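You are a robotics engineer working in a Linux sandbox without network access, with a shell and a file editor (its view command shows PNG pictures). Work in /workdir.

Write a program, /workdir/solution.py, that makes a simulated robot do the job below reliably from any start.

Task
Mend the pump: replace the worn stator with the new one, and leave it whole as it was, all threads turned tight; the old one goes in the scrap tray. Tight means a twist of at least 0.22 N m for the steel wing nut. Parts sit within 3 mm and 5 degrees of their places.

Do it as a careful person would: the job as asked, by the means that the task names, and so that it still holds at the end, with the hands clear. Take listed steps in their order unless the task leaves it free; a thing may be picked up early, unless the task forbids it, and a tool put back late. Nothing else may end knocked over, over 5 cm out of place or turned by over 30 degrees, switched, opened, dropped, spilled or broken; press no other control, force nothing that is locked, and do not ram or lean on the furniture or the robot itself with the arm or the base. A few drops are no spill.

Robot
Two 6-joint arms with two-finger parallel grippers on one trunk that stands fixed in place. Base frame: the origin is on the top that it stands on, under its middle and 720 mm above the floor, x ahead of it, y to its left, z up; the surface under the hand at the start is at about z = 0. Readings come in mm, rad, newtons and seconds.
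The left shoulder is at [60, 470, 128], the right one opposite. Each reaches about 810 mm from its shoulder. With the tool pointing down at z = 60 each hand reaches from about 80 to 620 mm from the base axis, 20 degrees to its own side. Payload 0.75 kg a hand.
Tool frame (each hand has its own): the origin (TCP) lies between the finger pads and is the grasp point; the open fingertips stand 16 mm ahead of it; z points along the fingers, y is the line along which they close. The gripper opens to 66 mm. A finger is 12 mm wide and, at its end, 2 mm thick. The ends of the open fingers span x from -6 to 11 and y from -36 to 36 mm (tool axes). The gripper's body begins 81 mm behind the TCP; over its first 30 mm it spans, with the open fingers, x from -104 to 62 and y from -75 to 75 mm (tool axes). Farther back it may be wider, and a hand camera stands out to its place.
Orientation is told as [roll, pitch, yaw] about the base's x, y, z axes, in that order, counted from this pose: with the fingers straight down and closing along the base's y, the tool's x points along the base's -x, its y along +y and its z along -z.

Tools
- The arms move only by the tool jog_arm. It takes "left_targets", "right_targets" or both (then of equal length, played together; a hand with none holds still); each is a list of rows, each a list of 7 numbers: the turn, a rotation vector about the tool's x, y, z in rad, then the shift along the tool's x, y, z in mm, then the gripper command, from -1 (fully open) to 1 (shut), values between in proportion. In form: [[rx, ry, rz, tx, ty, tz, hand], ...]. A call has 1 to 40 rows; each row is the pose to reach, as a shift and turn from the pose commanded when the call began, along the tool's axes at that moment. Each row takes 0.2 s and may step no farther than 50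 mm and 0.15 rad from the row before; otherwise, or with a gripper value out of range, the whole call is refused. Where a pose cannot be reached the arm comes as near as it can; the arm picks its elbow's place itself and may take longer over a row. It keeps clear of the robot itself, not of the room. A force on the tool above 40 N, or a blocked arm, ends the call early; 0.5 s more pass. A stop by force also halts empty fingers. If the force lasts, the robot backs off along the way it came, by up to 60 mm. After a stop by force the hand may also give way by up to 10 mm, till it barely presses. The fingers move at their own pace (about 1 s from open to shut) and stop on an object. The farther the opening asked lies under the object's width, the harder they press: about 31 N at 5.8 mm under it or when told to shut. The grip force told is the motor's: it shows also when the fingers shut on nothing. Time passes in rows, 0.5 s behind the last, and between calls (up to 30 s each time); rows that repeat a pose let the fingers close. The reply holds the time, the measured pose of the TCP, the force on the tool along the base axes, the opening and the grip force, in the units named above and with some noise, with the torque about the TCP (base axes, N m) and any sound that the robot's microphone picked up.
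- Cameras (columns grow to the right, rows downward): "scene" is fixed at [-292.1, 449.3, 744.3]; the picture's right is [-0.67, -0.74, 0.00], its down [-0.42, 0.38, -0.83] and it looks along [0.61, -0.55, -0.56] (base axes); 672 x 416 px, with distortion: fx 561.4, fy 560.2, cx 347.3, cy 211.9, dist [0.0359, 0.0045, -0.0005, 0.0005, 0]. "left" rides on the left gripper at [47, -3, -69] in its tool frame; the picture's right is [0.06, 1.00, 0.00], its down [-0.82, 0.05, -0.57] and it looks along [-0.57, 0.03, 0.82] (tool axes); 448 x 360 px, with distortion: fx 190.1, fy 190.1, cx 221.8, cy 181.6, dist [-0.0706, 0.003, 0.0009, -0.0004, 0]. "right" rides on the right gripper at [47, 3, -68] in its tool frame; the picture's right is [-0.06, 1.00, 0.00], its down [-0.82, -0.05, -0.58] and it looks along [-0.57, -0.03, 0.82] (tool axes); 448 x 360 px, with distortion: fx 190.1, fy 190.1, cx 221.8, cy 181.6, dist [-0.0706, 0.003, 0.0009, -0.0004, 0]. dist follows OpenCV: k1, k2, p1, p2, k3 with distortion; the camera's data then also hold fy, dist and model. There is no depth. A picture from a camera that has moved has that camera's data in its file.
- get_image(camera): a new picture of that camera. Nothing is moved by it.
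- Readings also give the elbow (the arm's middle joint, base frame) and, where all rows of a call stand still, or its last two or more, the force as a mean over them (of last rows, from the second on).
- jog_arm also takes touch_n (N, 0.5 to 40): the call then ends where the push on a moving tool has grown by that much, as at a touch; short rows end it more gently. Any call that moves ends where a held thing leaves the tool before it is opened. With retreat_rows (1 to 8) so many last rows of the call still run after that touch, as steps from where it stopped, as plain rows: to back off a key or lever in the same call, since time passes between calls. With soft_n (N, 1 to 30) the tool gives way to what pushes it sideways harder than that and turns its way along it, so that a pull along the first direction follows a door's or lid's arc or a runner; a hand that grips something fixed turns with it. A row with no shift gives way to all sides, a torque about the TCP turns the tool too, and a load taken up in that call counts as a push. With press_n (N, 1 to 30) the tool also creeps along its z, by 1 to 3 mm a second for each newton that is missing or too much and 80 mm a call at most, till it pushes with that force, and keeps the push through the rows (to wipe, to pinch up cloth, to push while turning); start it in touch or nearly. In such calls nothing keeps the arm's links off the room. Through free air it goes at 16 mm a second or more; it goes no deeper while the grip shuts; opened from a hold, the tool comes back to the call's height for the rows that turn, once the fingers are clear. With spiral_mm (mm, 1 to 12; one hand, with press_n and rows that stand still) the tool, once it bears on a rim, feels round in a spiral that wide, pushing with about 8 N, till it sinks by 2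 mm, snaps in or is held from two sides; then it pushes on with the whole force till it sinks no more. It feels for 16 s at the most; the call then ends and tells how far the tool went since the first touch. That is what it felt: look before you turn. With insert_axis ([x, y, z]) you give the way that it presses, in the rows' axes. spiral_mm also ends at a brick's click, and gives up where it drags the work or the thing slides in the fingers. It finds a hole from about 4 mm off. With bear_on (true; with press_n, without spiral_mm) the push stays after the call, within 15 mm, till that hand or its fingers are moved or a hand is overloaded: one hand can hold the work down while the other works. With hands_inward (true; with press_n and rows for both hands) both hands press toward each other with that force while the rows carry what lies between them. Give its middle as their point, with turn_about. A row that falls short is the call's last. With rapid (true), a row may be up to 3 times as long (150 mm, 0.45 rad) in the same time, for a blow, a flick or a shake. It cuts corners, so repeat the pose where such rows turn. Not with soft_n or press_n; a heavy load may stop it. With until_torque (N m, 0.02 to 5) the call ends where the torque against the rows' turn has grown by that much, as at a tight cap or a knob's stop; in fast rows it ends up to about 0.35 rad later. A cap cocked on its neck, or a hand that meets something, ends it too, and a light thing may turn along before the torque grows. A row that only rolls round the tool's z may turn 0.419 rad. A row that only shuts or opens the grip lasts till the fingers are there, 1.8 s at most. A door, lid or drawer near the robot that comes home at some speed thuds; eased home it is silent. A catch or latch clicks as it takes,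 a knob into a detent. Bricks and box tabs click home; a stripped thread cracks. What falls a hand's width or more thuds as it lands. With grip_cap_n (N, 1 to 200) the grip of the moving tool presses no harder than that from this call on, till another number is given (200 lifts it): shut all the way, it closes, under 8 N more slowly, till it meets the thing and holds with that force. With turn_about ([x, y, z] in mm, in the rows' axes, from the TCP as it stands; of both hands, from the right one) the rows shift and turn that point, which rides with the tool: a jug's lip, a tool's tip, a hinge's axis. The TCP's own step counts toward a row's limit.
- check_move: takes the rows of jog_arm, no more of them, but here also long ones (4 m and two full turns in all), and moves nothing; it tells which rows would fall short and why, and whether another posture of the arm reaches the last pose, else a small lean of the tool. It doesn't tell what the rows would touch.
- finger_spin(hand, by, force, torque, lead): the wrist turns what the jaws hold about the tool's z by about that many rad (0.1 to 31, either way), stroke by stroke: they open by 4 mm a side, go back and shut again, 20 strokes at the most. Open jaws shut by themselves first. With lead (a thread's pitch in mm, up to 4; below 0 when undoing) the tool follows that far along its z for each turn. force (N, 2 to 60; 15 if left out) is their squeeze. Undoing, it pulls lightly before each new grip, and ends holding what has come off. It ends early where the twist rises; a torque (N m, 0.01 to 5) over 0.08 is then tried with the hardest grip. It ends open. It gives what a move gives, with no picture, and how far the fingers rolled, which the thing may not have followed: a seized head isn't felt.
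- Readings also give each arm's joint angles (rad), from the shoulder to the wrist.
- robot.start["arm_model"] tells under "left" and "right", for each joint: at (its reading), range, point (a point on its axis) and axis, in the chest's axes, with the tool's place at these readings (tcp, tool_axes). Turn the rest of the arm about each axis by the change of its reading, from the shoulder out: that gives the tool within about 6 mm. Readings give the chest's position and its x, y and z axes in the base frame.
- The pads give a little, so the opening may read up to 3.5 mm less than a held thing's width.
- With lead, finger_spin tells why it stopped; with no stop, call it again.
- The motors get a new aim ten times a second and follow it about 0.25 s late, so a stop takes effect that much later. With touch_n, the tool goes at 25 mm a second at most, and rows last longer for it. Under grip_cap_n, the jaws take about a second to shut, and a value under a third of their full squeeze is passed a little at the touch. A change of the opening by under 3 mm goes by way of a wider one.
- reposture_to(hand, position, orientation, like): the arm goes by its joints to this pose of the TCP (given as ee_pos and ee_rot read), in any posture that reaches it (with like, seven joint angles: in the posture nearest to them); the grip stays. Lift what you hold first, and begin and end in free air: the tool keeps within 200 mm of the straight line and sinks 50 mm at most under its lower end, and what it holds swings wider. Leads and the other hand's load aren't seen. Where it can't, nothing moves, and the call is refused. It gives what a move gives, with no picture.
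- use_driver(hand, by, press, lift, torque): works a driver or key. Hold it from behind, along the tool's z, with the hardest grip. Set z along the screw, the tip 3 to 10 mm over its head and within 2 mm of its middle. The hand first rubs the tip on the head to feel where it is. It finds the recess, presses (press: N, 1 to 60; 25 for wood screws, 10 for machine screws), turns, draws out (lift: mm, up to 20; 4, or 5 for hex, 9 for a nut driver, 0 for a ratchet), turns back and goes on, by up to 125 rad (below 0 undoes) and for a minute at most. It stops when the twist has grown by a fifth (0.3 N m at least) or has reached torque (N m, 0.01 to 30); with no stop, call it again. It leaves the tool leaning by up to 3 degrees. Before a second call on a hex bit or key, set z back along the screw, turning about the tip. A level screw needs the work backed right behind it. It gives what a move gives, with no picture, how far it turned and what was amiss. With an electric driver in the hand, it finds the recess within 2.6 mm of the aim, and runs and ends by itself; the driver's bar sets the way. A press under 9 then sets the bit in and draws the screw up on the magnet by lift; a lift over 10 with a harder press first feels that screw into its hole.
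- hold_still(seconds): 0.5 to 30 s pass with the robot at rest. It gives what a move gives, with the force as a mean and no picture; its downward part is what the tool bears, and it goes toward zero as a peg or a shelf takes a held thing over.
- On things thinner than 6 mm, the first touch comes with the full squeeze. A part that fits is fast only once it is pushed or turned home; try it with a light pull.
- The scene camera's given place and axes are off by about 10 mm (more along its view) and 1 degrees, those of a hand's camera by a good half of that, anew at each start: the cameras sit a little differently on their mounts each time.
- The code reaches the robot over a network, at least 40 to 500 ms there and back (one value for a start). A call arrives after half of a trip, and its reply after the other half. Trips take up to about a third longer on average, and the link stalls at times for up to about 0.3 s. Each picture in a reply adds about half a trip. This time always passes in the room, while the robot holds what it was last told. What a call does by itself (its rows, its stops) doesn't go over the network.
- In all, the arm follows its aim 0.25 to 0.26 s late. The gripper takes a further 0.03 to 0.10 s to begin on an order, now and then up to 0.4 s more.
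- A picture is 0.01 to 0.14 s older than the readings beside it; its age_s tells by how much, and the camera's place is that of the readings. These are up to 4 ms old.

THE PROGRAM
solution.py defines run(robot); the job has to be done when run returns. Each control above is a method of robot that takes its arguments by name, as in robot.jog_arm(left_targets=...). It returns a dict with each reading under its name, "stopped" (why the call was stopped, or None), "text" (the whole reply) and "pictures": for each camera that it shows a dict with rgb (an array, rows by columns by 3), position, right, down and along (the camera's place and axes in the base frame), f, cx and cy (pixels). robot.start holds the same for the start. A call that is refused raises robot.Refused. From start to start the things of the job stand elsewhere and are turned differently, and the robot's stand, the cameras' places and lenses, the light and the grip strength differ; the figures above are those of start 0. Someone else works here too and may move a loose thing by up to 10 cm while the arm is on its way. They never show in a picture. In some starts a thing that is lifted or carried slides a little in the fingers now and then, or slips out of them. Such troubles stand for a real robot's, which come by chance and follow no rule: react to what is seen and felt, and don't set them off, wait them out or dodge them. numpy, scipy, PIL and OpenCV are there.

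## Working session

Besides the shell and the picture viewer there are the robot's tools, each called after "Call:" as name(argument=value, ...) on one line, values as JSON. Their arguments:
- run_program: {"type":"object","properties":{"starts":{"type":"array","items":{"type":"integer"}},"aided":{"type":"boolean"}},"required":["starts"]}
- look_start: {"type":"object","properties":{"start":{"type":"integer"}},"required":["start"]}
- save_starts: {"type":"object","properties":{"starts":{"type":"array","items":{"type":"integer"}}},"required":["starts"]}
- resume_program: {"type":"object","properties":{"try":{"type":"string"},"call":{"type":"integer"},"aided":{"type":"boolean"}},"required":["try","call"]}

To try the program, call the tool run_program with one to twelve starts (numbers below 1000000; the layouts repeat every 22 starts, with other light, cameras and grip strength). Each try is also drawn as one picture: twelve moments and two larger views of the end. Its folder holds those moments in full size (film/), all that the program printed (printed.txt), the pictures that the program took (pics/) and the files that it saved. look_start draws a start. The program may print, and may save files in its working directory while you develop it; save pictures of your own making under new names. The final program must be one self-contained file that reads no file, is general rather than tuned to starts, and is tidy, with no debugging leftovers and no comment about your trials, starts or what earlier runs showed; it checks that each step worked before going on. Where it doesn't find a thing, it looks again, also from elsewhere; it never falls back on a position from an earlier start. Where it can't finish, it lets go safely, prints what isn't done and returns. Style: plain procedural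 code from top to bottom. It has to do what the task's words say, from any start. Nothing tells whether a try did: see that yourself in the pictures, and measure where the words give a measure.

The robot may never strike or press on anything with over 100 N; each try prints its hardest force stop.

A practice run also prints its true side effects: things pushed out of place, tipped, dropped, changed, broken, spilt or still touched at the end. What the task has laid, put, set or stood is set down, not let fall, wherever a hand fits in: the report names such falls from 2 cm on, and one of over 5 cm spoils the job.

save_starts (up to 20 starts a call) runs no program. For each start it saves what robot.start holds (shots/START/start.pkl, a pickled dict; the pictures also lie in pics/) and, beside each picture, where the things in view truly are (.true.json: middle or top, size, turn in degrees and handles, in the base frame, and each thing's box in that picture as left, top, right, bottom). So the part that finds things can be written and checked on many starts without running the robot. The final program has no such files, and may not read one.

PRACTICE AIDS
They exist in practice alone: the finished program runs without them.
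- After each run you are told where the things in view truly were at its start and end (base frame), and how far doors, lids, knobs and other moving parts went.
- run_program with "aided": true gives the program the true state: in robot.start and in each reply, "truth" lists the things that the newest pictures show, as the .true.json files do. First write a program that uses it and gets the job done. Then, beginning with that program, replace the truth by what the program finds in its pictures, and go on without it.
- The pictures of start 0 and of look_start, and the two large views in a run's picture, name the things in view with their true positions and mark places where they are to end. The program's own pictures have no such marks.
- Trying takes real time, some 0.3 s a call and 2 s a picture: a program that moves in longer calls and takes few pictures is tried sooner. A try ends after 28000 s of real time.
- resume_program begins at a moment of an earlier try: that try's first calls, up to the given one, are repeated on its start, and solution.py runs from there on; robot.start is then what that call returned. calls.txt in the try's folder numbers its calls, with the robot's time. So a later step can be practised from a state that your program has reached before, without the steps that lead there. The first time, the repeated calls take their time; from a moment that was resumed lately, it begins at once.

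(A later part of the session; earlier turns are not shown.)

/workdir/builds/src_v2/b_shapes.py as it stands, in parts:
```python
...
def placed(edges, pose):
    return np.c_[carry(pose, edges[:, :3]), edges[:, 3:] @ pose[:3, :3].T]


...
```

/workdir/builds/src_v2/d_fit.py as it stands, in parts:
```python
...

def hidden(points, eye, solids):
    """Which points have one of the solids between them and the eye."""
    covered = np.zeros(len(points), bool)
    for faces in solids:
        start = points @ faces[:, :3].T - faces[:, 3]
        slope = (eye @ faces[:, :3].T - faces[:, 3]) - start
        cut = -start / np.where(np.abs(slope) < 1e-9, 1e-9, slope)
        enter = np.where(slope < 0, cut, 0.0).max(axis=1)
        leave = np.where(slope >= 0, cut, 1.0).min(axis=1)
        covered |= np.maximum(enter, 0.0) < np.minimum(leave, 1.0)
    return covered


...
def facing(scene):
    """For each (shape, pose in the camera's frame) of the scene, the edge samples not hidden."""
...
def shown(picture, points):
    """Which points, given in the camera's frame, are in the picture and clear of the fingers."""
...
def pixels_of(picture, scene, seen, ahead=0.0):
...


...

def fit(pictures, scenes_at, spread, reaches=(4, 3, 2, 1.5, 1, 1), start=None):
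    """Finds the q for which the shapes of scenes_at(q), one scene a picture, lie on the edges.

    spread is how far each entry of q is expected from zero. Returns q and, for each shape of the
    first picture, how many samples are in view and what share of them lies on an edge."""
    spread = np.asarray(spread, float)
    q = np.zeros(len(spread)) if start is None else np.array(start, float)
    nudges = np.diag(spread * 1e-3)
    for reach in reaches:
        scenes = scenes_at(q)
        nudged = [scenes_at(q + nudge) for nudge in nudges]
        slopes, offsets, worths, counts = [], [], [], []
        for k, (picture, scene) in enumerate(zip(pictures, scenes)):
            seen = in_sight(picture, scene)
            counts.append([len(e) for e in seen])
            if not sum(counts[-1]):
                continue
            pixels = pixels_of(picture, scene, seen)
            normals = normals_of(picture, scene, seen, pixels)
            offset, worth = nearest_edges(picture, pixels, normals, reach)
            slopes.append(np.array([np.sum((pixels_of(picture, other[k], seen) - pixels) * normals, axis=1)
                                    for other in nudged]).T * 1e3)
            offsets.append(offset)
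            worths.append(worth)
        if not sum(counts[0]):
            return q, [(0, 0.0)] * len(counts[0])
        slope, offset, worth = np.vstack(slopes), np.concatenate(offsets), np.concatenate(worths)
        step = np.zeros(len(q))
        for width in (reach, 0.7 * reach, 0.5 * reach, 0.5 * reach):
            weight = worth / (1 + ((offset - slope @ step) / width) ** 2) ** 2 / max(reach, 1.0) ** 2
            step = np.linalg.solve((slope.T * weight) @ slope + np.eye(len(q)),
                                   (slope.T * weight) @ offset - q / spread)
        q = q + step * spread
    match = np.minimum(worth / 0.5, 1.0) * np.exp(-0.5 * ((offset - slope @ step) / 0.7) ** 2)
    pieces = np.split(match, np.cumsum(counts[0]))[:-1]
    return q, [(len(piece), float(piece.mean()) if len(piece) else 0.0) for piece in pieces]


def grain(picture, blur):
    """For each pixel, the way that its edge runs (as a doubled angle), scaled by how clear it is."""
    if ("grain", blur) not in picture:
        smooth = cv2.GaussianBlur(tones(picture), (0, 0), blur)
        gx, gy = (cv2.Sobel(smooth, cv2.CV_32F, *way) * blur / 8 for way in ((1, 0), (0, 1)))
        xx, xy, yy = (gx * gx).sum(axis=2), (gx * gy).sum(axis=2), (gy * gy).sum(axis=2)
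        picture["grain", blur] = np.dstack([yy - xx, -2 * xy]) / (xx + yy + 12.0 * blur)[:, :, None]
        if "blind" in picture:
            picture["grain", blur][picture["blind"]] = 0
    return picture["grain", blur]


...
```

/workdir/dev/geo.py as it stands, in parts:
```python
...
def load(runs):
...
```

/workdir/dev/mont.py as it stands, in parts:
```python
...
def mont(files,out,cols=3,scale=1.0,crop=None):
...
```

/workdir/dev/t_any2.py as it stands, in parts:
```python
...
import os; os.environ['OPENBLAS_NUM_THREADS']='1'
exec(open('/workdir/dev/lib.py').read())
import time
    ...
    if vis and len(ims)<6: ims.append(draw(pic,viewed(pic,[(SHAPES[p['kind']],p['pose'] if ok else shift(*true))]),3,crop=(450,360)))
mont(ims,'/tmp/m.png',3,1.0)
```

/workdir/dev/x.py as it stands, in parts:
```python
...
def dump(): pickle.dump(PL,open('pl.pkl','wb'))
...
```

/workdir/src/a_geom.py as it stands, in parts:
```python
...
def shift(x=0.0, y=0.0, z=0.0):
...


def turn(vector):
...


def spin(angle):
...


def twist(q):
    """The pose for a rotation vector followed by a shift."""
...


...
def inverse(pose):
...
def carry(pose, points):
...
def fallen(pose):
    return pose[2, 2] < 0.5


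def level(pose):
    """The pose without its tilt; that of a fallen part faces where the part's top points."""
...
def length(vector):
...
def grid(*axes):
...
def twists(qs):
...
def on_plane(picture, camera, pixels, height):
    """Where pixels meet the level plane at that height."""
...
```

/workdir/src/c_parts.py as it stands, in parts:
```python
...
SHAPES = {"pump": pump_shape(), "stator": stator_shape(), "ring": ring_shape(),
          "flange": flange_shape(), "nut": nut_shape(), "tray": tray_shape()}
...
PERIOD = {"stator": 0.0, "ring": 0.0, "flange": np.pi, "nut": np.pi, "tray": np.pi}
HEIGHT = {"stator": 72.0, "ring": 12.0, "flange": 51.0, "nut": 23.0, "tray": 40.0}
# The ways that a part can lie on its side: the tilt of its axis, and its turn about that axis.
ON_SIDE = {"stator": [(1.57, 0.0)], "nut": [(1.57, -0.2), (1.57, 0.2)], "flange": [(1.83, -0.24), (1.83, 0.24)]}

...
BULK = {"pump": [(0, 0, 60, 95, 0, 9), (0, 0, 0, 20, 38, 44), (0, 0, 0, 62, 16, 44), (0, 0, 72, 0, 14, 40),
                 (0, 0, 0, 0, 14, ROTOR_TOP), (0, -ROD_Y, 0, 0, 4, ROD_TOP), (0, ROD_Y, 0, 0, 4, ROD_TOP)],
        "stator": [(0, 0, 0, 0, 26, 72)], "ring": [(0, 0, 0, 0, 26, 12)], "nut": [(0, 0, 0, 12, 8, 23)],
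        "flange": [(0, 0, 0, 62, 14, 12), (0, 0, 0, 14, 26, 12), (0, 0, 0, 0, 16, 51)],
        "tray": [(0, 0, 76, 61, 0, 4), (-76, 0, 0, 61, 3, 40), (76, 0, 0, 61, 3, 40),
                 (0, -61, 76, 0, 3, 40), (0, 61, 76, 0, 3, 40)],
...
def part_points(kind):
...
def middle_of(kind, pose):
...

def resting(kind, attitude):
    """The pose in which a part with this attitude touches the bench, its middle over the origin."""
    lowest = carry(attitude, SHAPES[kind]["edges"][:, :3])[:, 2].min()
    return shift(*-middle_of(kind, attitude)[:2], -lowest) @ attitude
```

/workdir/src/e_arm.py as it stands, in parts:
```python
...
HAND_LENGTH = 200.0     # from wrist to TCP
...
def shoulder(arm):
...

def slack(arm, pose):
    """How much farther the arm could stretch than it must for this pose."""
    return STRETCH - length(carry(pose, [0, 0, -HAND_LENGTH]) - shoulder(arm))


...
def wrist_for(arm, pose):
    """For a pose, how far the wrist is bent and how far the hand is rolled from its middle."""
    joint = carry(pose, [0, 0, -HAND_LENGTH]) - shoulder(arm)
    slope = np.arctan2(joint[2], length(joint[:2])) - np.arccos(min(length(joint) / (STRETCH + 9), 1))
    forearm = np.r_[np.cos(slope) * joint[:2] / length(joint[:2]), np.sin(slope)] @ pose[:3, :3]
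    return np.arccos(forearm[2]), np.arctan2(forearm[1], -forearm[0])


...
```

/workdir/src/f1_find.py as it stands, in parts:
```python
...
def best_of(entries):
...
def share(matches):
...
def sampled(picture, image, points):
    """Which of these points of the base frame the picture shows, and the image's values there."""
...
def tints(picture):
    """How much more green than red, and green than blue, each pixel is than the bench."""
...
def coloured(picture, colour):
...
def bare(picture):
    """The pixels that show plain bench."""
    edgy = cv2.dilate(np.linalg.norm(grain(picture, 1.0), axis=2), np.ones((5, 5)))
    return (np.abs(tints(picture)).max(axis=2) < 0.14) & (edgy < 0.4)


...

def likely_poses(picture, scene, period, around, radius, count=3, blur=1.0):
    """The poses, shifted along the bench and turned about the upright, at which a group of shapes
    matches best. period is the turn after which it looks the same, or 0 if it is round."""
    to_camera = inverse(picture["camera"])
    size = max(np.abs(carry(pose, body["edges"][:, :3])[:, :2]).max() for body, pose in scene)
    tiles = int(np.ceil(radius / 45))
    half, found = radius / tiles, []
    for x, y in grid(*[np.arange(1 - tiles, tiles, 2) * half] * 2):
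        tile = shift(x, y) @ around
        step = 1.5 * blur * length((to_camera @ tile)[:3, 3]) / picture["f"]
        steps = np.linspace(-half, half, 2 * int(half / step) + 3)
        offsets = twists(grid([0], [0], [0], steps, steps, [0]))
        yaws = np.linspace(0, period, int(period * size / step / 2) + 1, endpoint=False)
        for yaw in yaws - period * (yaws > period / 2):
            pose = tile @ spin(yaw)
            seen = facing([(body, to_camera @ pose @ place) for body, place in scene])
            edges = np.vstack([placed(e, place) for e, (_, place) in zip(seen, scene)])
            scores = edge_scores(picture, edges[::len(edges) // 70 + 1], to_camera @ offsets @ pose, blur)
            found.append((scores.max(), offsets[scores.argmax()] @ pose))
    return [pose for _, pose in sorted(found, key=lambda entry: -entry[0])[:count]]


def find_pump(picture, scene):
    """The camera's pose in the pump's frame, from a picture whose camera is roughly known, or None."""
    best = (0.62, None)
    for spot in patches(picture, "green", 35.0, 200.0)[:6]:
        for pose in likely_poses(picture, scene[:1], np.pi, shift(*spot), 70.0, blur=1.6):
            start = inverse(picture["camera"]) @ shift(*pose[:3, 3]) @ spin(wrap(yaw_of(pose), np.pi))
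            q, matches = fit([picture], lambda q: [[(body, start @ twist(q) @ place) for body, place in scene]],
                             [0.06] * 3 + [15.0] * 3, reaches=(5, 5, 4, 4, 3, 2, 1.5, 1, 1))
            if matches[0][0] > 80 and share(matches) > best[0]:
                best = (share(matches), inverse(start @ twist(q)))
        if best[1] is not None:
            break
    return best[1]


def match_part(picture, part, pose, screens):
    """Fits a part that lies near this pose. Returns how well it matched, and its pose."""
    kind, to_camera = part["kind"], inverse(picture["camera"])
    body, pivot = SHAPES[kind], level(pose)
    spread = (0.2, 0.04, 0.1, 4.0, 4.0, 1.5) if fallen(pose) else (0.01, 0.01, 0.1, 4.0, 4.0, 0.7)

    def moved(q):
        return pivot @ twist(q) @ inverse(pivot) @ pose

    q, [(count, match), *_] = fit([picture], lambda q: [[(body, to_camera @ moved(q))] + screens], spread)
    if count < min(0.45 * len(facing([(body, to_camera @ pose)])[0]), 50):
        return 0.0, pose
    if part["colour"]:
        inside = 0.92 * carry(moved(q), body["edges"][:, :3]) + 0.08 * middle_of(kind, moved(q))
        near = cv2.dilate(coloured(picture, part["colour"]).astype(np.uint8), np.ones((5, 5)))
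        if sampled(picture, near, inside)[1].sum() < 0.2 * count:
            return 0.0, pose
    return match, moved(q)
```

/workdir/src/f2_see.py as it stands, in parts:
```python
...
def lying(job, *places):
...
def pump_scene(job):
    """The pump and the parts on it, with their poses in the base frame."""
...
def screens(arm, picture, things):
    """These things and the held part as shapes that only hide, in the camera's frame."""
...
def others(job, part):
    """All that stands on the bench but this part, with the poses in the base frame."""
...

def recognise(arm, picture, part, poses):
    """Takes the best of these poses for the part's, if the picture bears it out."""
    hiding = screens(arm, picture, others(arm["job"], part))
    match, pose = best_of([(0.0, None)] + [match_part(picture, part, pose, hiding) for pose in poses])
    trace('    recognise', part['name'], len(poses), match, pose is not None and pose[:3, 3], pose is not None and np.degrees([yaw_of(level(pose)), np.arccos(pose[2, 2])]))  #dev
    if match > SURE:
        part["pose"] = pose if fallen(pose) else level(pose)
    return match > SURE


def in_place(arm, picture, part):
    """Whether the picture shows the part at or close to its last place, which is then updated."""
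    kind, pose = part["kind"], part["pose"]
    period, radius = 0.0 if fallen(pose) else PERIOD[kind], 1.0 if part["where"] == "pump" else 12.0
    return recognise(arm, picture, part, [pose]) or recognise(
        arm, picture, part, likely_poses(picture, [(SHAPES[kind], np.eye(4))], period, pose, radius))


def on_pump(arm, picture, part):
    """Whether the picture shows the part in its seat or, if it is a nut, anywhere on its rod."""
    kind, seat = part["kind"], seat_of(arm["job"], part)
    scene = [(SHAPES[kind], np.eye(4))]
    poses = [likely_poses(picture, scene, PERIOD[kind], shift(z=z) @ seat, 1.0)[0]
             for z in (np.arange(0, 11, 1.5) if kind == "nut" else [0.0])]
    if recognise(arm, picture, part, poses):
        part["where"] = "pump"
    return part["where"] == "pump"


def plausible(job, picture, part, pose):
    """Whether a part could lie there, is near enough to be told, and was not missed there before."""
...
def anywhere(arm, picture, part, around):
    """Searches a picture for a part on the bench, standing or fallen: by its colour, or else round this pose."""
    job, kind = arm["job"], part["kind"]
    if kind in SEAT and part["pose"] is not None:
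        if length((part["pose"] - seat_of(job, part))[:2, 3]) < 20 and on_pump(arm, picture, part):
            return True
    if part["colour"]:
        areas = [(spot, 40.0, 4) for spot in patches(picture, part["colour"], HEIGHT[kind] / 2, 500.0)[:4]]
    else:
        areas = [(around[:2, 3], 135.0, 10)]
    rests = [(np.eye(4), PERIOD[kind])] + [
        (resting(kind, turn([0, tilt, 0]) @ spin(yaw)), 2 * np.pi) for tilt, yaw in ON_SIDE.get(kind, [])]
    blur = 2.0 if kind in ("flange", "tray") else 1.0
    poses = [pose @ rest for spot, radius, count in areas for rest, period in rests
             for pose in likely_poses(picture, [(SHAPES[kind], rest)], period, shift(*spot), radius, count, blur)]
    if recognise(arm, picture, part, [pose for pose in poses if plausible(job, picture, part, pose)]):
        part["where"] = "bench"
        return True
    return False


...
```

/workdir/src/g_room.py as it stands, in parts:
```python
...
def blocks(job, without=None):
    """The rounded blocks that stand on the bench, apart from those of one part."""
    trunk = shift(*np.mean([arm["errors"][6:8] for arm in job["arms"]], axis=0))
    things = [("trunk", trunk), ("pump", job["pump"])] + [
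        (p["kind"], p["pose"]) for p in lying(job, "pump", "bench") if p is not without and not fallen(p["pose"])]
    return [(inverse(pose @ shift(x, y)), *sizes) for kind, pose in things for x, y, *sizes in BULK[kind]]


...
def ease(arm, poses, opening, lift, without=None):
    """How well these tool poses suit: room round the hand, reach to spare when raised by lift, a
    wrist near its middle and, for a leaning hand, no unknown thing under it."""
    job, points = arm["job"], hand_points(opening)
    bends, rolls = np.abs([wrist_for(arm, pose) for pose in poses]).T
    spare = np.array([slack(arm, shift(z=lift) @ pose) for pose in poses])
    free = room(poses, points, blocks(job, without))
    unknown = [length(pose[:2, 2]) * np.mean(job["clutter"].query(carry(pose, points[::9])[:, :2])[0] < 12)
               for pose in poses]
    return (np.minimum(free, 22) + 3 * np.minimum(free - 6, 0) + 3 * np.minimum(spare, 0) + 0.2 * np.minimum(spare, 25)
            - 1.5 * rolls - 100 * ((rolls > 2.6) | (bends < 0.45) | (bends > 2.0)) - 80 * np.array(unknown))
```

```bash
cd /workdir; for s in 125 132; do sed -n '/CHAOS/,$p' runs/028_start$s/trace.txt | awk '/^STEP [27]/{exit} {print}' | grep -v "lower\|look \|arrived\|travel\|^!!" | cut -c1-150; done;  sed -n '/LOST new/,/^STEP 7/p' runs/028_start121/trace.txt | grep -v "lower\|look \|arrived\|travel\|^!!" | cut -c1-150
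```

```text
   empty opening 0.00
    recognise left wing nut 30 0.79 [132.3 150.0 8.1] [124.7 90.7]
    grasp left wing nut left [180.0 0.0] room 46.21 wrist [0.8 -0.4]
    recognise left wing nut 1 0.66 [132.6 149.6 8.2] [124.1 90.4]
    recognise left wing nut 1 0.74 [131.8 149.2 8.8] [124.4 89.9]
    at grip 0.32 0.42 1.39 T[130, 158] foot -6 yaw 33 tilt 90
    shut 37.40 38.00 T[125, 153] foot -6 yaw 38 tilt 90
    held left wing nut False 0.62 [-14.4 -0.1 11.5] [-0.7 0.4 7.5] at [127.9 145.9 39.0]
    parking 127.55 [139.6 121.5 0.0] [-179.8 90.0] wrist [0.9 -1.0]
    held left wing nut False 0.57 [-14.0 -0.2 10.8] [-0.5 -0.0 -1.4] at [148.6 119.5 54.6]
    held left wing nut True 0.62 [-13.9 0.1 12.2] [-2.4 -4.1 1.3] at [148.7 119.7 53.2]
    set down 2.93 T[144, 120] foot -6 yaw 69 tilt 94
    recognise left wing nut 1 0.65 [149.1 117.4 11.6] [158.8 90.6]
   after set_down True left wing nut [149.1 117.4 11.6] 90.59 T[144, 120] foot -6 yaw 69 tilt 90
    grasp left wing nut left [0.0 -37.2] room 25.91 wrist [0.8 1.0]
    recognise left wing nut 1 0.69 [150.4 116.2 11.5] [159.6 91.1]
    recognise left wing nut 1 0.73 [150.4 116.3 11.7] [160.0 91.3]
    at grip -0.49 -1.10 0.91 T[144, 120] foot -6 yaw 69 tilt 90
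    shut 37.60 38.00 T[144, 119] foot -6 yaw 69 tilt 90
    held left wing nut False 0.69 [17.1 0.1 23.5] [0.2 0.2 0.7] at [150.0 114.6 40.2]
    parking 127.60 [151.6 109.5 0.0] [-119.8 17.1] wrist [0.9 2.1]
    held left wing nut False 0.69 [17.0 0.0 24.2] [-0.3 -0.4 -0.2] at [153.5 109.2 51.3]
    set down 3.17 T[156, 110] foot -2 yaw 149 tilt 15
    recognise left wing nut 1 0.65 [151.7 110.3 0.4] [-121.0 0.0]
   after set_down True left wing nut [151.7 110.3 0.4] 0.00 T[159, 112] foot 0 yaw 150 tilt 0
    grasp left wing nut left [-90.0 0.0] room 43.45 wrist [0.9 2.4]
    recognise left wing nut 1 0.49 [151.0 110.8 0.4] [-120.9 0.0]
    recognise left wing nut 3 0.72 [152.9 114.4 0.5] [-120.5 0.0]
    recognise left wing nut 1 0.62 [152.8 114.3 0.5] [-120.9 0.0]
    at grip 0.36 -1.32 -0.55 T[159, 112] foot 0 yaw 150 tilt 0
    shut 14.70 14.30 T[160, 114] foot 0 yaw 149 tilt 0
    held left wing nut False 0.74 [1.1 0.1 21.6] [0.2 -0.2 0.5] at [153.5 116.2 30.7]
    parking 133.33 [139.9 49.5 0.0] [0.2 0.0] wrist [1.0 0.2]
    held left wing nut False 0.75 [1.1 0.1 21.1] [-0.3 -0.4 0.3] at [145.6 48.7 49.0]
    set down -0.43 T[143, 48] foot 0 yaw -90 tilt 1
    recognise left wing nut 1 0.75 [138.7 50.4 0.1] [-0.2 0.1]
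   after set_down True left wing nut [138.7 50.4 0.1] 0.00 T[143, 48] foot 0 yaw -90 tilt 0
   empty opening 0.00
    recognise new stator 5 0.96 [483.1 114.3 25.6] [113.3 90.4]
    grasp new stator left [0.0 -37.2] room 96.30 wrist [0.5 -1.9]
    recognise new stator 1 0.72 [486.0 113.3 26.0] [112.6 90.2]
    recognise new stator 1 0.76 [486.5 112.9 28.2] [112.3 89.3]
    at grip 0.90 -0.17 0.88 T[467, 147] foot -10 yaw 23 tilt 90
    shut 50.80 51.00 T[467, 147] foot -10 yaw 23 tilt 90
    held new stator False 0.85 [32.7 0.1 25.8] [-0.7 1.7 -0.0] at [486.1 113.0 60.1]
    parking 122.29 [217.4 169.1 0.0] [-120.3 16.6] wrist [0.8 2.0]
    held new stator False 0.90 [33.6 -0.2 24.3] [-0.4 2.7 -0.0] at [222.1 181.6 60.1]
    set down -5.54 T[221, 169] foot 0 yaw -172 tilt 2
    recognise new stator 1 0.15 [225.8 178.3 -0.2] [-119.8 0.1]
    recognise new stator 1 0.92 [221.7 169.5 -1.0] [-119.8 0.0]
   after set_down True new stator [221.7 169.5 -1.0] 0.00 T[221, 170] foot 0 yaw -171 tilt 0
    grasp new stator left [60.0 5.7] room 21.38 wrist [0.9 -0.1]
    recognise new stator 1 0.89 [222.5 170.6 -0.3] [-119.8 0.2]
    recognise new stator 1 0.91 [222.3 170.6 0.4] [-119.8 0.4]
    at grip -0.43 -0.23 -0.88 T[221, 170] foot 0 yaw -171 tilt 0
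    shut 51.00 51.00 T[220, 170] foot 0 yaw -171 tilt 0
    held new stator False 0.92 [7.2 -0.2 65.8] [-0.2 0.1 -0.0] at [221.1 170.9 27.5]
    held new stator False 0.95 [7.2 -0.1 65.9] [-0.0 0.1 -0.0] at [279.8 0.6 159.3]
    held new stator False 0.93 [7.2 -0.0 66.0] [0.1 0.0 -0.0] at [275.5 1.2 136.9]
    enter [0.0 0.0] 44.22 [0.7 0.2] T[276, -1] foot 44 yaw -172 tilt 0
    recognise new stator 1 0.92 [275.9 0.7 44.0] [-120.3 0.3]
    seated [-0.5 -0.1 0.0] T[276, -1] foot 44 yaw -172 tilt 0
    recognise new stator 5 0.98 [341.9 162.5 26.1] [109.3 87.7]
    grasp new stator left [180.0 -37.2] room 18.71 wrist [1.8 0.3]
    recognise new stator 1 0.87 [341.3 163.8 25.9] [109.1 89.3]
    recognise new stator 1 0.89 [341.1 164.1 26.1] [109.1 89.8]
    at grip 0.24 0.41 0.94 T[335, 184] foot -9 yaw -162 tilt 90
    shut 50.00 51.00 T[334, 184] foot -9 yaw -161 tilt 90
    held new stator False 0.87 [32.0 -0.6 23.8] [-0.9 0.9 -0.0] at [315.5 232.7 52.3]
    parking 128.00 [285.4 129.9 0.0] [-29.1 16.5] wrist [0.5 -1.5]
    held new stator False 0.88 [32.1 -0.6 23.6] [-0.1 0.4 0.1] at [278.8 135.6 65.5]
    set down -5.57 T[285, 118] foot 0 yaw -180 tilt 180
    recognise new stator 1 0.42 [278.7 129.7 -0.3] [-29.4 0.2]
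    recognise new stator 1 0.83 [281.7 129.2 -0.0] [-29.4 0.6]
   after set_down True new stator [281.7 129.2 -0.0] 0.00 T[285, 118] foot 0 yaw -180 tilt 180
    grasp new stator left [330.0 16.0] room 25.08 wrist [0.8 0.1]
    recognise new stator 1 0.84 [281.4 128.2 -0.4] [-29.4 0.2]
    recognise new stator 1 0.84 [281.4 128.3 -0.7] [-29.4 0.3]
    at grip 0.24 0.29 0.45 T[285, 118] foot 0 yaw -180 tilt 180
    shut 51.80 51.00 T[285, 118] foot 0 yaw -180 tilt 180
    held new stator False 0.88 [16.3 0.1 65.0] [-0.2 -0.2 -0.0] at [282.3 129.8 32.3]
    held new stator False 0.86 [16.4 0.0 65.0] [-0.0 0.0 -0.0] at [276.4 -35.6 171.8]
    held new stator False 0.88 [16.5 -0.0 65.0] [-0.1 0.0 -0.0] at [276.2 -38.2 138.0]
    enter [0.0 0.0] 43.01 [1.2 -1.0] T[278, -51] foot 44 yaw -179 tilt 180
    recognise new stator 1 0.83 [276.4 -38.4 43.6] [-29.1 0.5]
    seated [0.2 -0.1 -0.4] T[278, -51] foot 44 yaw -179 tilt 180
STEP 7 transfer seal ring time 671.50
```

```bash
cd /workdir; cat > /tmp/v.py <<'E'
exec(open('/workdir/dev/lib.py').read())
ims=[]
PL=pickle.load(open(f'/workdir/runs/028_start121/pl.pkl','rb'))
ks=[k for k,e in enumerate(PL) if 510<e['t']<640 and e['hand']=='left']; print([(k,PL[k]['t']) for k in ks])
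for k in [ks[i] for i in (0,1,4,5,7,8,9,10)]:
    e=PL[k]; im=e['pic']['rgb'][40:300,90:350,::-1].copy(); im=cv2.resize(im,None,fx=1.3,fy=1.3,interpolation=cv2.INTER_CUBIC)
    cv2.putText(im,f"{k} {e['t']}",(5,20),0,0.6,(0,255,255),2); ims.append(im)
mont(ims,'/tmp/m.png',4,1.0)
E
python3 /tmp/v.py
```

```text
[(36, 519.8), (37, 527.6), (38, 539.9), (39, 554.7), (40, 560.8), (41, 568.8), (42, 581.0), (43, 592.0), (44, 612.4), (45, 618.1), (46, 623.7), (47, 636.0)]
```

View /tmp/m.png

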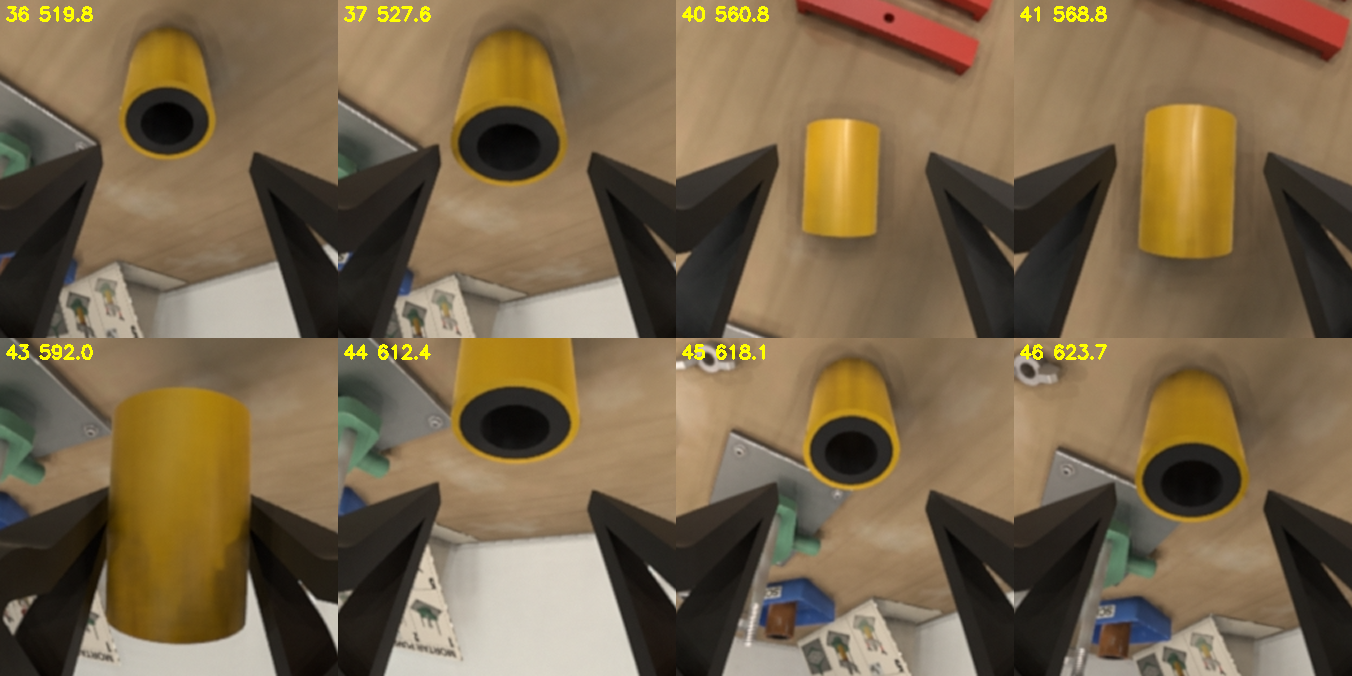

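```bash
cd /workdir; cp -r src builds/src_v3; python3 - <<'E'
s=open('/workdir/src/d_fit.py').read()
old=s[s.index("    match = np.minimum(worth / 0.5"):s.index("def grain")]
new='''    match = np.minimum(worth / 0.5, 1.0) * np.exp(-0.5 * ((offset - slope @ step) / 0.7) ** 2)
    weights = 1 / KDTree(spots[0]).query_ball_point(spots[0], 2.0, return_length=True)
    owners = np.repeat(np.arange(len(counts[0])), counts[0])
    sums = [np.bincount(owners, values, len(counts[0])) for values in (weights, weights * match[:len(owners)])]
    OLD[:] = [(len(piece), float(piece.mean()) if len(piece) else 0.0) for piece in np.split(match, np.cumsum(counts[0]))[:-1]]  #dev
    return q, list(zip(sums[0], sums[1] / np.maximum(sums[0], 1e-9)))


'''
s=s.replace(old,new)
s=s.replace("slopes, offsets, worths, counts = [], [], [], []","slopes, offsets, worths, counts, spots = [], [], [], [], []")
s=s.replace("            offsets.append(offset)\n","            spots.append(pixels)\n            offsets.append(offset)\n")
s=s.replace("def hidden(","OLD = []  #dev\ndef hidden(")
open('/workdir/src/d_fit.py','w').write(s)
E
cat > dev/t_match.py <<'E'
import os; os.environ['OPENBLAS_NUM_THREADS']='1'
exec(open('/workdir/dev/lib.py').read())
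from multiprocessing import Pool
def work(d):
    PL=pickle.load(open(d+'/pl.pkl','rb')); job=pickle.load(open(d+'/state_2.pkl','rb')); out=[]
    for k,(e,nx) in enumerate(zip(PL,PL[1:])):
        job['parts']={n:dict(p) for n,p in e['parts'].items()}; pic=dict(e['pic'])
        arm=dict(job['arms'][e['hand']=='right'],job=job,mount=e['mount'],hold=e['hold'],held=next((p for p in job['parts'].values() if p['name']==e['held']),None))
        sc=pump_scene(job); hiding=screens(arm,pic,[(SHAPES[p['kind']],p['pose']) for p in lying(job,'bench')]); V=inverse(pic['camera'])
        if k%2==0:
            q,m=fit([pic],lambda q:[[(b,twist(q)@V@T) for b,T in sc]+hiding],[0.002]*3+[.5]*3,reaches=(1,1))
            if m[0][0] and OLD[0][0]>=70: out.append((d[-3:],k,'pump',0,sum(c for c,_ in OLD),share(OLD),sum(c for c,_ in m),share(m),OLD[0][0],m[0][0]))
        for n,p in job['parts'].items():
            p2=nx['parts'][n]
            if p2['where'] in('bench','pump') and p['where']==p2['where'] and not np.allclose(p['pose'],p2['pose']):
                T=V@p2['pose']; hid=screens(arm,pic,others(job,p)); OLD[:]=[(0,0)]
                q,m=fit([pic],lambda q:[[(SHAPES[p['kind']],T@twist(q))]+hid],(0.01,0.01,0.1,2,2,0.7),reaches=(1.5,1,1))
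                out.append((d[-3:],k,p['kind']+'-'+p['where']+('-F' if fallen(p2['pose']) else ''),length(T[:3,3]),*OLD[0],*m[0],0,0))
        if e['held'] and nx['held']==e['held']:
            T=inverse(e['mount'])@nx['hold']; q,m=fit([pic],lambda q:[[(SHAPES[arm['held']['kind']],T@twist(q))]],(0.01,0.01,0.1,2,2,0.7),reaches=(1.5,1,1))
            out.append((d[-3:],k,arm['held']['kind']+'-held',length(T[:3,3]),*OLD[0],*m[0],0,0))
    return out
if __name__=='__main__':
    res=sum(Pool(2).map(work,sys.argv[1:]),[]); pickle.dump(res,open('/tmp/match.pkl','wb'))
    for kind in sorted({r[2] for r in res}):
        a=np.array([r[3:] for r in res if r[2]==kind and r[5]>0.58]); f=lambda v:'%.2f/%.2f/%.2f'%tuple(np.percentile(v,[0,5,50]))
        if len(a): print(f'{kind:16} n={len(a):4} old {f(a[:,2])} new {f(a[:,4])} count old {f(a[:,1])} new {f(a[:,3])}',f(a[:,6]) if kind=='pump' else '')
E
time python3 dev/t_match.py runs/026* runs/028_start1{18,21,25,28,29,31,32}
```

```text
flange-bench     n=  35 old 0.68/0.70/0.77 new 0.68/0.70/0.78 count old 200.00/230.50/246.00 new 179.66/191.82/213.97 
flange-held      n=  45 old 0.73/0.80/0.86 new 0.74/0.81/0.86 count old 187.00/189.40/199.00 new 178.75/181.33/197.33 
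flange-pump      n=  30 old 0.74/0.74/0.81 new 0.73/0.74/0.82 count old 227.00/230.80/236.00 new 179.25/183.99/214.43 
nut-bench        n=  67 old 0.62/0.70/0.79 new 0.54/0.67/0.82 count old 99.00/124.30/129.00 new 20.68/54.14/65.76 
nut-bench-F      n=   3 old 0.66/0.66/0.67 new 0.66/0.66/0.67 count old 122.00/122.40/126.00 new 50.40/53.11/77.47 
nut-held         n=  96 old 0.63/0.68/0.78 new 0.65/0.71/0.78 count old 65.00/69.00/97.00 new 52.25/57.64/64.71 
nut-pump         n= 150 old 0.68/0.70/0.78 new 0.69/0.75/0.82 count old 116.00/118.00/127.00 new 48.33/56.68/67.59 
pump             n= 482 old 0.59/0.73/0.82 new 0.59/0.75/0.84 count old 70.00/102.00/432.00 new 61.30/97.03/287.97 61.30/88.01/143.02
ring-bench       n=  33 old 0.85/0.86/0.93 new 0.83/0.85/0.93 count old 101.00/101.00/102.00 new 76.98/88.25/90.47 
ring-held        n=  45 old 0.80/0.82/0.89 new 0.78/0.82/0.89 count old 89.00/89.00/91.00 new 77.47/80.11/84.25 
ring-pump        n=  30 old 0.78/0.78/0.88 new 0.77/0.77/0.87 count old 91.00/97.05/103.00 new 80.53/81.79/88.81 
stator-bench     n=  44 old 0.79/0.83/0.92 new 0.74/0.83/0.92 count old 108.00/115.65/160.00 new 105.00/109.35/133.10 
stator-bench-F   n=   4 old 0.72/0.73/0.83 new 0.72/0.74/0.87 count old 80.00/80.00/80.00 new 68.67/68.89/70.17 
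stator-held      n=  68 old 0.84/0.87/0.92 new 0.86/0.87/0.92 count old 59.00/82.75/132.00 new 59.00/80.15/125.08 
stator-pump      n=  30 old 0.74/0.84/0.88 new 0.70/0.82/0.87 count old 133.00/133.00/143.50 new 102.35/102.50/116.32 
tray-bench       n=  45 old 0.61/0.68/0.81 new 0.61/0.68/0.80 count old 70.00/99.00/126.00 new 70.00/99.00/126.00 
real	0m59.614s
user	1m40.300s
sys	0m3.619s
```

```bash
cd /workdir; python3 - <<'E'
def sub(f,old,new,n=1):
    s=open('/workdir/src/'+f).read(); assert s.count(old)>=1,(f,old); open('/workdir/src/'+f,'w').write(s.replace(old,new))
# weights
s=open('/workdir/src/d_fit.py').read()
s=''.join(l for l in s.splitlines(True) if 'OLD' not in l)
s=s.replace('''    weights = 1 / KDTree(spots[0]).query_ball_point(spots[0], 2.0, return_length=True)
    owners = np.repeat(np.arange(len(counts[0])), counts[0])
    sums = [np.bincount(owners, values, len(counts[0])) for values in (weights, weights * match[:len(owners)])]
    return q, list(zip(sums[0], sums[1] / np.maximum(sums[0], 1e-9)))
''','''    weights, owners = evidence(spots[0]), np.repeat(np.arange(len(counts[0])), counts[0])
    seen = np.bincount(owners, weights, len(counts[0]))
    matched = np.bincount(owners, weights * match[:len(owners)], len(counts[0]))
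    return q, list(zip(seen, matched / np.maximum(seen, 1e-9)))
''')
s=s.replace('''def fit(pictures''','''def evidence(pixels):
    """How much each sample counts: those that crowd on the same pixels count once together."""
    return 1 / KDTree(pixels).query_ball_point(pixels, 2.0, return_length=True)


def fit(pictures''')
open('/workdir/src/d_fit.py','w').write(s)
sub('a_geom.py','return pose[2, 2] < 0.5','return pose[2, 2] < 0.78')
sub('c_parts.py','''ON_SIDE = {"stator": [(1.57, 0.0)], "nut": [(1.57, -0.2), (1.57, 0.2)], "flange": [(1.83, -0.24), (1.83, 0.24)]}''',
'''ON_SIDE = {"stator": [(1.57, 0.0)], "flange": [(1.83, -0.24), (1.83, 0.24)],
           "nut": [(1.57, -0.22), (1.57, 0.22), (2.06, 0.0), (0.85, 1.57)]}''')
sub('c_parts.py','''def resting(kind''','''def bulk_of(kind, pose):
    if not fallen(pose):
        return BULK[kind]
    points = carry(inverse(level(pose)) @ pose, part_points(kind))
    low, high = points.min(axis=0), points.max(axis=0)
    return [(*(high + low)[:2] / 2, *(high - low)[:2] / 2, 0, high[2])]


def resting(kind''')
sub('g_room.py','''    things = [("trunk", trunk), ("pump", job["pump"])] + [
        (p["kind"], p["pose"]) for p in lying(job, "pump", "bench") if p is not without and not fallen(p["pose"])]
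    return [(inverse(pose @ shift(x, y)), *sizes) for kind, pose in things for x, y, *sizes in BULK[kind]]''',
'''    things = [("trunk", trunk), ("pump", job["pump"])] + [
        (part["kind"], part["pose"]) for part in lying(job, "pump", "bench") if part is not without]
    return [(inverse(level(pose) @ shift(x, y)), *sizes)
            for kind, pose in things for x, y, *sizes in bulk_of(kind, pose)]''')
sub('g_room.py','''    bends, rolls = np.abs([wrist_for(arm, pose) for pose in poses]).T
''','''    bends, rolls = np.abs([wrist_for(arm, pose) for pose in poses]).T
    radii = np.array([length(wrist_place(arm, pose)[:2]) for pose in poses])
    strained = (rolls > 2.6) | (bends < 0.45) | (bends > 2.0) | (radii < 210)
''')
sub('g_room.py','''    unknown = [length(pose[:2, 2]) * np.mean(job["clutter"].query(carry(pose, points[::9])[:, :2])[0] < 12)
               for pose in poses]
    return (np.minimum(free, 22) + 3 * np.minimum(free - 6, 0) + 3 * np.minimum(spare, 0) + 0.2 * np.minimum(spare, 25)
            - 1.5 * rolls - 100 * ((rolls > 2.6) | (bends < 0.45) | (bends > 2.0)) - 80 * np.array(unknown))''',
'''    gaps = np.array([job["clutter"].query(carry(pose, points[::9])[:, :2])[0] for pose in poses])
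    unknown = np.mean(gaps < 12, axis=1) * [length(pose[:2, 2]) for pose in poses]
    return (np.minimum(free, 22) + 3 * np.minimum(free - 6, 0) + 0.2 * np.minimum(spare, 25)
            + 3 * np.minimum(spare, 0) - 1.5 * rolls - 100 * strained - 80 * unknown)''')
sub('g_room.py','''    joint = carry(pose, [0, 0, -HAND_LENGTH]) - shoulder(arm)
''','''    joint = wrist_place(arm, pose)
''')
sub('e_arm.py','''def slack(arm, pose):''','''def wrist_place(arm, pose):
    """Where the wrist is at this pose, counted from the shoulder."""
    return carry(pose, [0, 0, -HAND_LENGTH]) - shoulder(arm)


def slack(arm, pose):''')
sub('e_arm.py','STRETCH - length(carry(pose, [0, 0, -HAND_LENGTH]) - shoulder(arm))','STRETCH - length(wrist_place(arm, pose))')
sub('e_arm.py','''    joint = carry(pose, [0, 0, -HAND_LENGTH]) - shoulder(arm)
    slope''','''    joint = wrist_place(arm, pose)
    slope''')
# finding
sub('f1_find.py','''    edgy = cv2.dilate(np.linalg.norm(grain(picture, 1.0), axis=2), np.ones((5, 5)))
    return (np.abs(tints(picture)).max(axis=2) < 0.14) & (edgy < 0.4)''','''    if "bare" not in picture:
        edgy = cv2.dilate(np.linalg.norm(grain(picture, 1.0), axis=2), np.ones((5, 5)))
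        picture["bare"] = (np.abs(tints(picture)).max(axis=2) < 0.14) & (edgy < 0.4)
    return picture["bare"]''')
sub('f1_find.py','''def likely_poses(picture, scene, period, around, radius, count=3, blur=1.0):
    """The poses, shifted along the bench and turned about the upright, at which a group of shapes
    matches best. period is the turn after which it looks the same, or 0 if it is round."""
    to_camera = inverse(picture["camera"])
    size = max(np.abs(carry(pose, body["edges"][:, :3])[:, :2]).max() for body, pose in scene)
''','''def likely_poses(picture, kind, period, around, radius, count=3, blur=1.0, rest=np.eye(4)):
    """The poses, shifted along the bench and turned about the upright, at which a thing that rests
    that way matches best. period is the turn after which it looks the same, or 0 if it is round."""
    body, to_camera = SHAPES[kind], inverse(picture["camera"])
    size = np.abs(carry(rest, body["edges"][:, :3])[:, :2]).max()
''')
sub('f1_find.py','''        offsets = twists(grid([0], [0], [0], steps, steps, [0]))
        yaws = np.linspace(0, period, int(period * size / step / 2) + 1, endpoint=False)
        for yaw in yaws - period * (yaws > period / 2):
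            pose = tile @ spin(yaw)
            seen = facing([(body, to_camera @ pose @ place) for body, place in scene])
            edges = np.vstack([placed(e, place) for e, (_, place) in zip(seen, scene)])
            scores''','''        offsets = twists(grid([0], [0], [0], steps, steps, [0]))
        if tiles > 1 and kind in HEIGHT:
            in_view, plain = sampled(picture, bare(picture), middle_of(kind, tile @ rest) + offsets[:, :3, 3])
            offsets = offsets[in_view][~plain]
        yaws = np.linspace(0, period, int(period * size / step / 2) + 1, endpoint=False)
        for yaw in yaws - period * (yaws > period / 2) if len(offsets) else []:
            pose = tile @ spin(yaw) @ rest
            [edges] = facing([(body, to_camera @ pose)])
            scores''')
sub('f1_find.py','likely_poses(picture, scene[:1], np.pi,','likely_poses(picture, "pump", np.pi,')
sub('f1_find.py','''    if count < min(0.45 * len(facing([(body, to_camera @ pose)])[0]), 50):
''','''    whole = [(body, to_camera @ moved(q))]
    if count < max(min(0.45 * evidence(pixels_of(picture, whole, facing(whole))).sum(), 50), 20):
''')
sub('f2_see.py','''def recognise(arm, picture, part, poses):
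    """Takes the best of these poses for the part's, if the picture bears it out."""
    hiding = screens(arm, picture, others(arm["job"], part))
    match, pose = best_of([(0.0, None)] + [match_part(picture, part, pose, hiding) for pose in poses])
''','''def recognise(arm, picture, part, poses, allowed=lambda pose: True):
    """Takes the best of these poses for the part's, if the picture bears it out."""
    hiding = screens(arm, picture, others(arm["job"], part))
    found = [match_part(picture, part, pose, hiding) for pose in poses if allowed(pose)]
    match, pose = best_of([(0.0, None)] + [entry for entry in found if allowed(entry[1])])
''')
sub('f2_see.py','''        arm, picture, part, likely_poses(picture, [(SHAPES[kind], np.eye(4))], period, pose, radius))''','''        arm, picture, part, likely_poses(picture, kind, period, pose, radius))''')
sub('f2_see.py','''    scene = [(SHAPES[kind], np.eye(4))]
    poses = [likely_poses(picture, scene, PERIOD''','''    poses = [likely_poses(picture, kind, PERIOD''')
s=open('/workdir/src/f2_see.py').read()
i=s.index("    rests = [(np.eye(4), PERIOD[kind])]"); j=s.index("        part[\"where\"] = \"bench\"")
s=s[:i]+'''    rests = [(np.eye(4), PERIOD[kind])]
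    if part["pose"] is not None:
        rests += [(resting(kind, turn([0, tilt, 0]) @ spin(yaw)), 2 * np.pi)
                  for tilt, yaw in ON_SIDE.get(kind, [])]
    blur = 2.0 if kind in ("flange", "tray") or picture["camera"][2, 3] < 200 else 1.0
    poses = [pose for spot, radius, count in areas for rest, period in rests
             for pose in likely_poses(picture, kind, period, shift(*spot), radius, count, blur, rest)]
    if recognise(arm, picture, part, poses, lambda pose: plausible(job, picture, part, pose)):
'''+s[j:]
open('/workdir/src/f2_see.py','w').write(s)
E
cat > dev/t_any3.py <<'E'
# anywhere() on stored looks with truth: t_any3.py
import os; os.environ['OPENBLAS_NUM_THREADS']='1'
exec(open('/workdir/dev/lib.py').read())
import time
from multiprocessing import Pool
LAST=[0]
def trace(*a):
    if 'recognise' in a[0]: LAST[:]=[a[3]]
CASES={'a':('027_start118','new',613,2000,(142,75)),'b':('027_start121','left nut',886,1200,(186,21)),'c':('028_start130','worn',539,660,(385,213)),'d':('028_start133','left nut',178,800,(438,157)),
 'e':('028_start134','worn',434,900,(349,-313)),'f':('028_start130','left nut',539,660,(270,200)),'g':('028_start127','flange',334,420,(115,-328)),'h':('028_start126','worn',400,700,(717,141))}
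def work(a):
    c,k=a; run,key,t0,t1,true=CASES[c]; d='/workdir/runs/'+run
    e=PLS[c][k]; job=pickle.load(open(d+'/state_1.pkl','rb')); good=PLS[c][0]
    job['parts']={n:dict(p,not_at=[]) for n,p in e['parts'].items()}
    if key!='new': job['parts']['new'].update(pose=shift(*NEW[c]),where='bench')
    arm=dict(job['arms'][e['hand']=='right'],job=job,mount=e['mount'],hold=e['hold'],held=None)
    pic=dict(e['pic']); p=job['parts'][key]; p['where']=None; p['pose']=shift(0,0,0)
    vis=shown(pic,carry(inverse(pic['camera']),[[*true,10]]))[0]; dist=length(pic['camera'][:3,3]-[*true,0])
    around=shift(*true)@shift(30,-40) if vis and dist<420 else shift(*on_plane(pic,pic['camera'],[[224,130]],0)[0])
    t=time.time(); ok=anywhere(arm,pic,p,around); m=middle_of(p['kind'],p['pose'])
    return c,k,bool(vis),int(dist),ok,round(LAST[0],2),(int(length(m[:2]-true)),int(np.degrees(np.arccos(min(1,p['pose'][2,2])))),m[:2].astype(int).tolist()) if ok else None,round(time.time()-t,1)
PLS={c:pickle.load(open(f'/workdir/runs/{v[0]}/pl.pkl','rb')) for c,v in CASES.items() if c in sys.argv[1]}
NEW={'b':(277,-50,44),'c':(168,158),'f':(168,158),'d':(244,181),'e':(165,153),'g':(202,159),'h':(337,147)}
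if __name__=='__main__':
    jobs=[(c,k) for c in PLS for k,e in enumerate(PLS[c]) if CASES[c][2]<=e['t']<=CASES[c][3]]
    res=Pool(2).map(work,jobs,1)
    for c in PLS:
        r=[x for x in res if x[0]==c]; tp=[x for x in r if x[4] and x[6][0]<25]
        print(c,CASES[c][:2],'n',len(r),'visible',sum(x[2] for x in r),'found',len(tp),[x[5] for x in tp],{x[6][1] for x in tp},'cpu %.1f'%np.mean([x[7] for x in r]),'best miss',sorted([x[5] for x in r if not x[4]])[-4:])
        for x in r:
            if x[4] and x[6][0]>=25: print('   FALSE',x)
            if not x[4] and x[2] and x[3]<400: print('   missed',x)
E
time python3 dev/t_any3.py abcdefgh
```

```text
a ('027_start118', 'new') n 21 visible 14 found 14 [np.float64(0.74), np.float64(0.69), np.float64(0.74), np.float64(0.69), np.float64(0.76), np.float64(0.79), np.float64(0.83), np.float64(0.82), np.float64(0.78), np.float64(0.87), np.float64(0.8), np.float64(0.81), np.float64(0.82), np.float64(0.66)] {88, 89, 90, 91} cpu 1.2 best miss [np.float64(0.31), np.float64(0.36), np.float64(0.47), np.float64(0.51)]
b ('027_start121', 'left nut') n 26 visible 23 found 22 [np.float64(0.9), np.float64(0.78), np.float64(0.8), np.float64(0.77), np.float64(0.8), np.float64(0.81), np.float64(0.82), np.float64(0.8), np.float64(0.86), np.float64(0.85), np.float64(0.81), np.float64(0.79), np.float64(0.84), np.float64(0.77), np.float64(0.61), np.float64(0.84), np.float64(0.74), np.float64(0.84), np.float64(0.79), np.float64(0.78), np.float64(0.87), np.float64(0.68)] {0, 89, 90} cpu 11.2 best miss [np.float64(0.49), np.float64(0.52), np.float64(0.53), np.float64(0.59)]
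   missed ('b', 81, True, 331, False, np.float64(0.59), None, 10.8)
c ('028_start130', 'worn') n 9 visible 2 found 0 [] set() cpu 1.8 best miss [np.float64(0.26), np.float64(0.26), np.float64(0.28), np.float64(0.31)]
d ('028_start133', 'left nut') n 23 visible 20 found 13 [np.float64(0.69), np.float64(0.66), np.float64(0.6), np.float64(0.75), np.float64(0.76), np.float64(0.67), np.float64(0.73), np.float64(0.81), np.float64(0.76), np.float64(0.67), np.float64(0.63), np.float64(0.64), np.float64(0.63)] {48, 49} cpu 11.4 best miss [np.float64(0.49), np.float64(0.57), np.float64(0.59), np.float64(0.59)]
   missed ('d', 22, True, 340, False, np.float64(0.49), None, 10.7)
   FALSE ('d', 26, False, 332, True, np.float64(0.64), (160, 49, [317, 50]), 9.0)
   missed ('d', 27, True, 286, False, np.float64(0.59), None, 10.1)
   FALSE ('d', 30, True, 423, True, np.float64(0.64), (337, 0, [405, -179]), 16.8)
   FALSE ('d', 31, True, 427, True, np.float64(0.63), (312, 117, [370, -147]), 15.3)
   FALSE ('d', 32, True, 495, True, np.float64(0.67), (353, 118, [231, -129]), 28.3)
e ('028_start134', 'worn') n 37 visible 22 found 3 [np.float64(0.84), np.float64(0.79), np.float64(0.79)] {89} cpu 5.2 best miss [np.float64(0.49), np.float64(0.5), np.float64(0.52), np.float64(0.53)]
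   FALSE ('e', 39, True, 479, True, np.float64(0.65), (207, 90, [333, -106]), 4.9)
   FALSE ('e', 55, False, 438, True, np.float64(0.92), (359, 0, [118, -37]), 4.2)
   FALSE ('e', 56, False, 380, True, np.float64(0.9), (359, 0, [118, -36]), 3.0)
   FALSE ('e', 57, False, 373, True, np.float64(0.92), (360, 0, [118, -36]), 3.2)
   missed ('e', 59, True, 327, False, np.float64(0.53), None, 7.1)
   missed ('e', 60, True, 236, False, np.float64(0.46), None, 11.4)
   missed ('e', 61, True, 236, False, np.float64(0.4), None, 11.5)
   missed ('e', 62, True, 326, False, np.float64(0.47), None, 7.1)
   missed ('e', 63, True, 235, False, np.float64(0.44), None, 10.4)
   missed ('e', 64, True, 235, False, np.float64(0.44), None, 9.9)
   missed ('e', 65, True, 327, False, np.float64(0.49), None, 6.3)
   missed ('e', 66, True, 236, False, np.float64(0.52), None, 9.0)
   missed ('e', 67, True, 236, False, np.float64(0.5), None, 9.3)
f ('028_start130', 'left nut') n 9 visible 2 found 0 [] set() cpu 5.1 best miss [np.float64(0.49), np.float64(0.5), np.float64(0.56), np.float64(0.56)]
g ('028_start127', 'flange') n 3 visible 3 found 3 [np.float64(0.88), np.float64(0.77), np.float64(0.76)] {104, 103} cpu 9.8 best miss []
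h ('028_start126', 'worn') n 17 visible 2 found 0 [] set() cpu 3.8 best miss [np.float64(0.44), np.float64(0.45), np.float64(0.46), np.float64(0.54)]
   FALSE ('h', 41, False, 631, True, np.float64(0.91), (655, 0, [96, -70]), 4.1)
real	7m47.088s
user	14m53.067s
sys	0m2.603s
```

```bash
cd /workdir; cat > /tmp/y.py <<'E'
exec(open('/workdir/dev/lib.py').read())
res={'worn':[],'new':[]}
for d in sorted(glob.glob('/workdir/runs/02[678]*')):
    if not os.path.exists(d+'/pl.pkl') or d[-3:] in('126','134','130') or '027_start118' in d: continue
    PL=pickle.load(open(d+'/pl.pkl','rb')); job=pickle.load(open(d+'/state_1.pkl','rb'))
    for e,nx in zip(PL,PL[1:]):
        for n in res:
            p,p2=e['parts'][n],nx['parts'][n]
            if p2['where'] in('bench','pump') and p['where']==p2['where'] and not np.allclose(p['pose'],p2['pose']):
                pic=dict(e['pic']); T=p2['pose']; body=SHAPES['stator']
                inside=0.92*carry(T,body['edges'][:,:3])+0.08*middle_of('stator',T)
                near=cv2.dilate(coloured(pic,'yellow').astype(np.uint8),np.ones((5,5)))
                v=sampled(pic,near,inside)[1]; res[n].append(v.mean() if len(v) else -1)
for n,v in res.items(): print(n,len(v),np.percentile(v,[0,2,10,50,90,98,100]))
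E
python3 /tmp/y.py
```

```text
worn 52 [0. 0. 0. 0. 0. 0. 0.]
new 76 [0.12 0.15 0.3  0.62 0.75 1.   1.  ]
```

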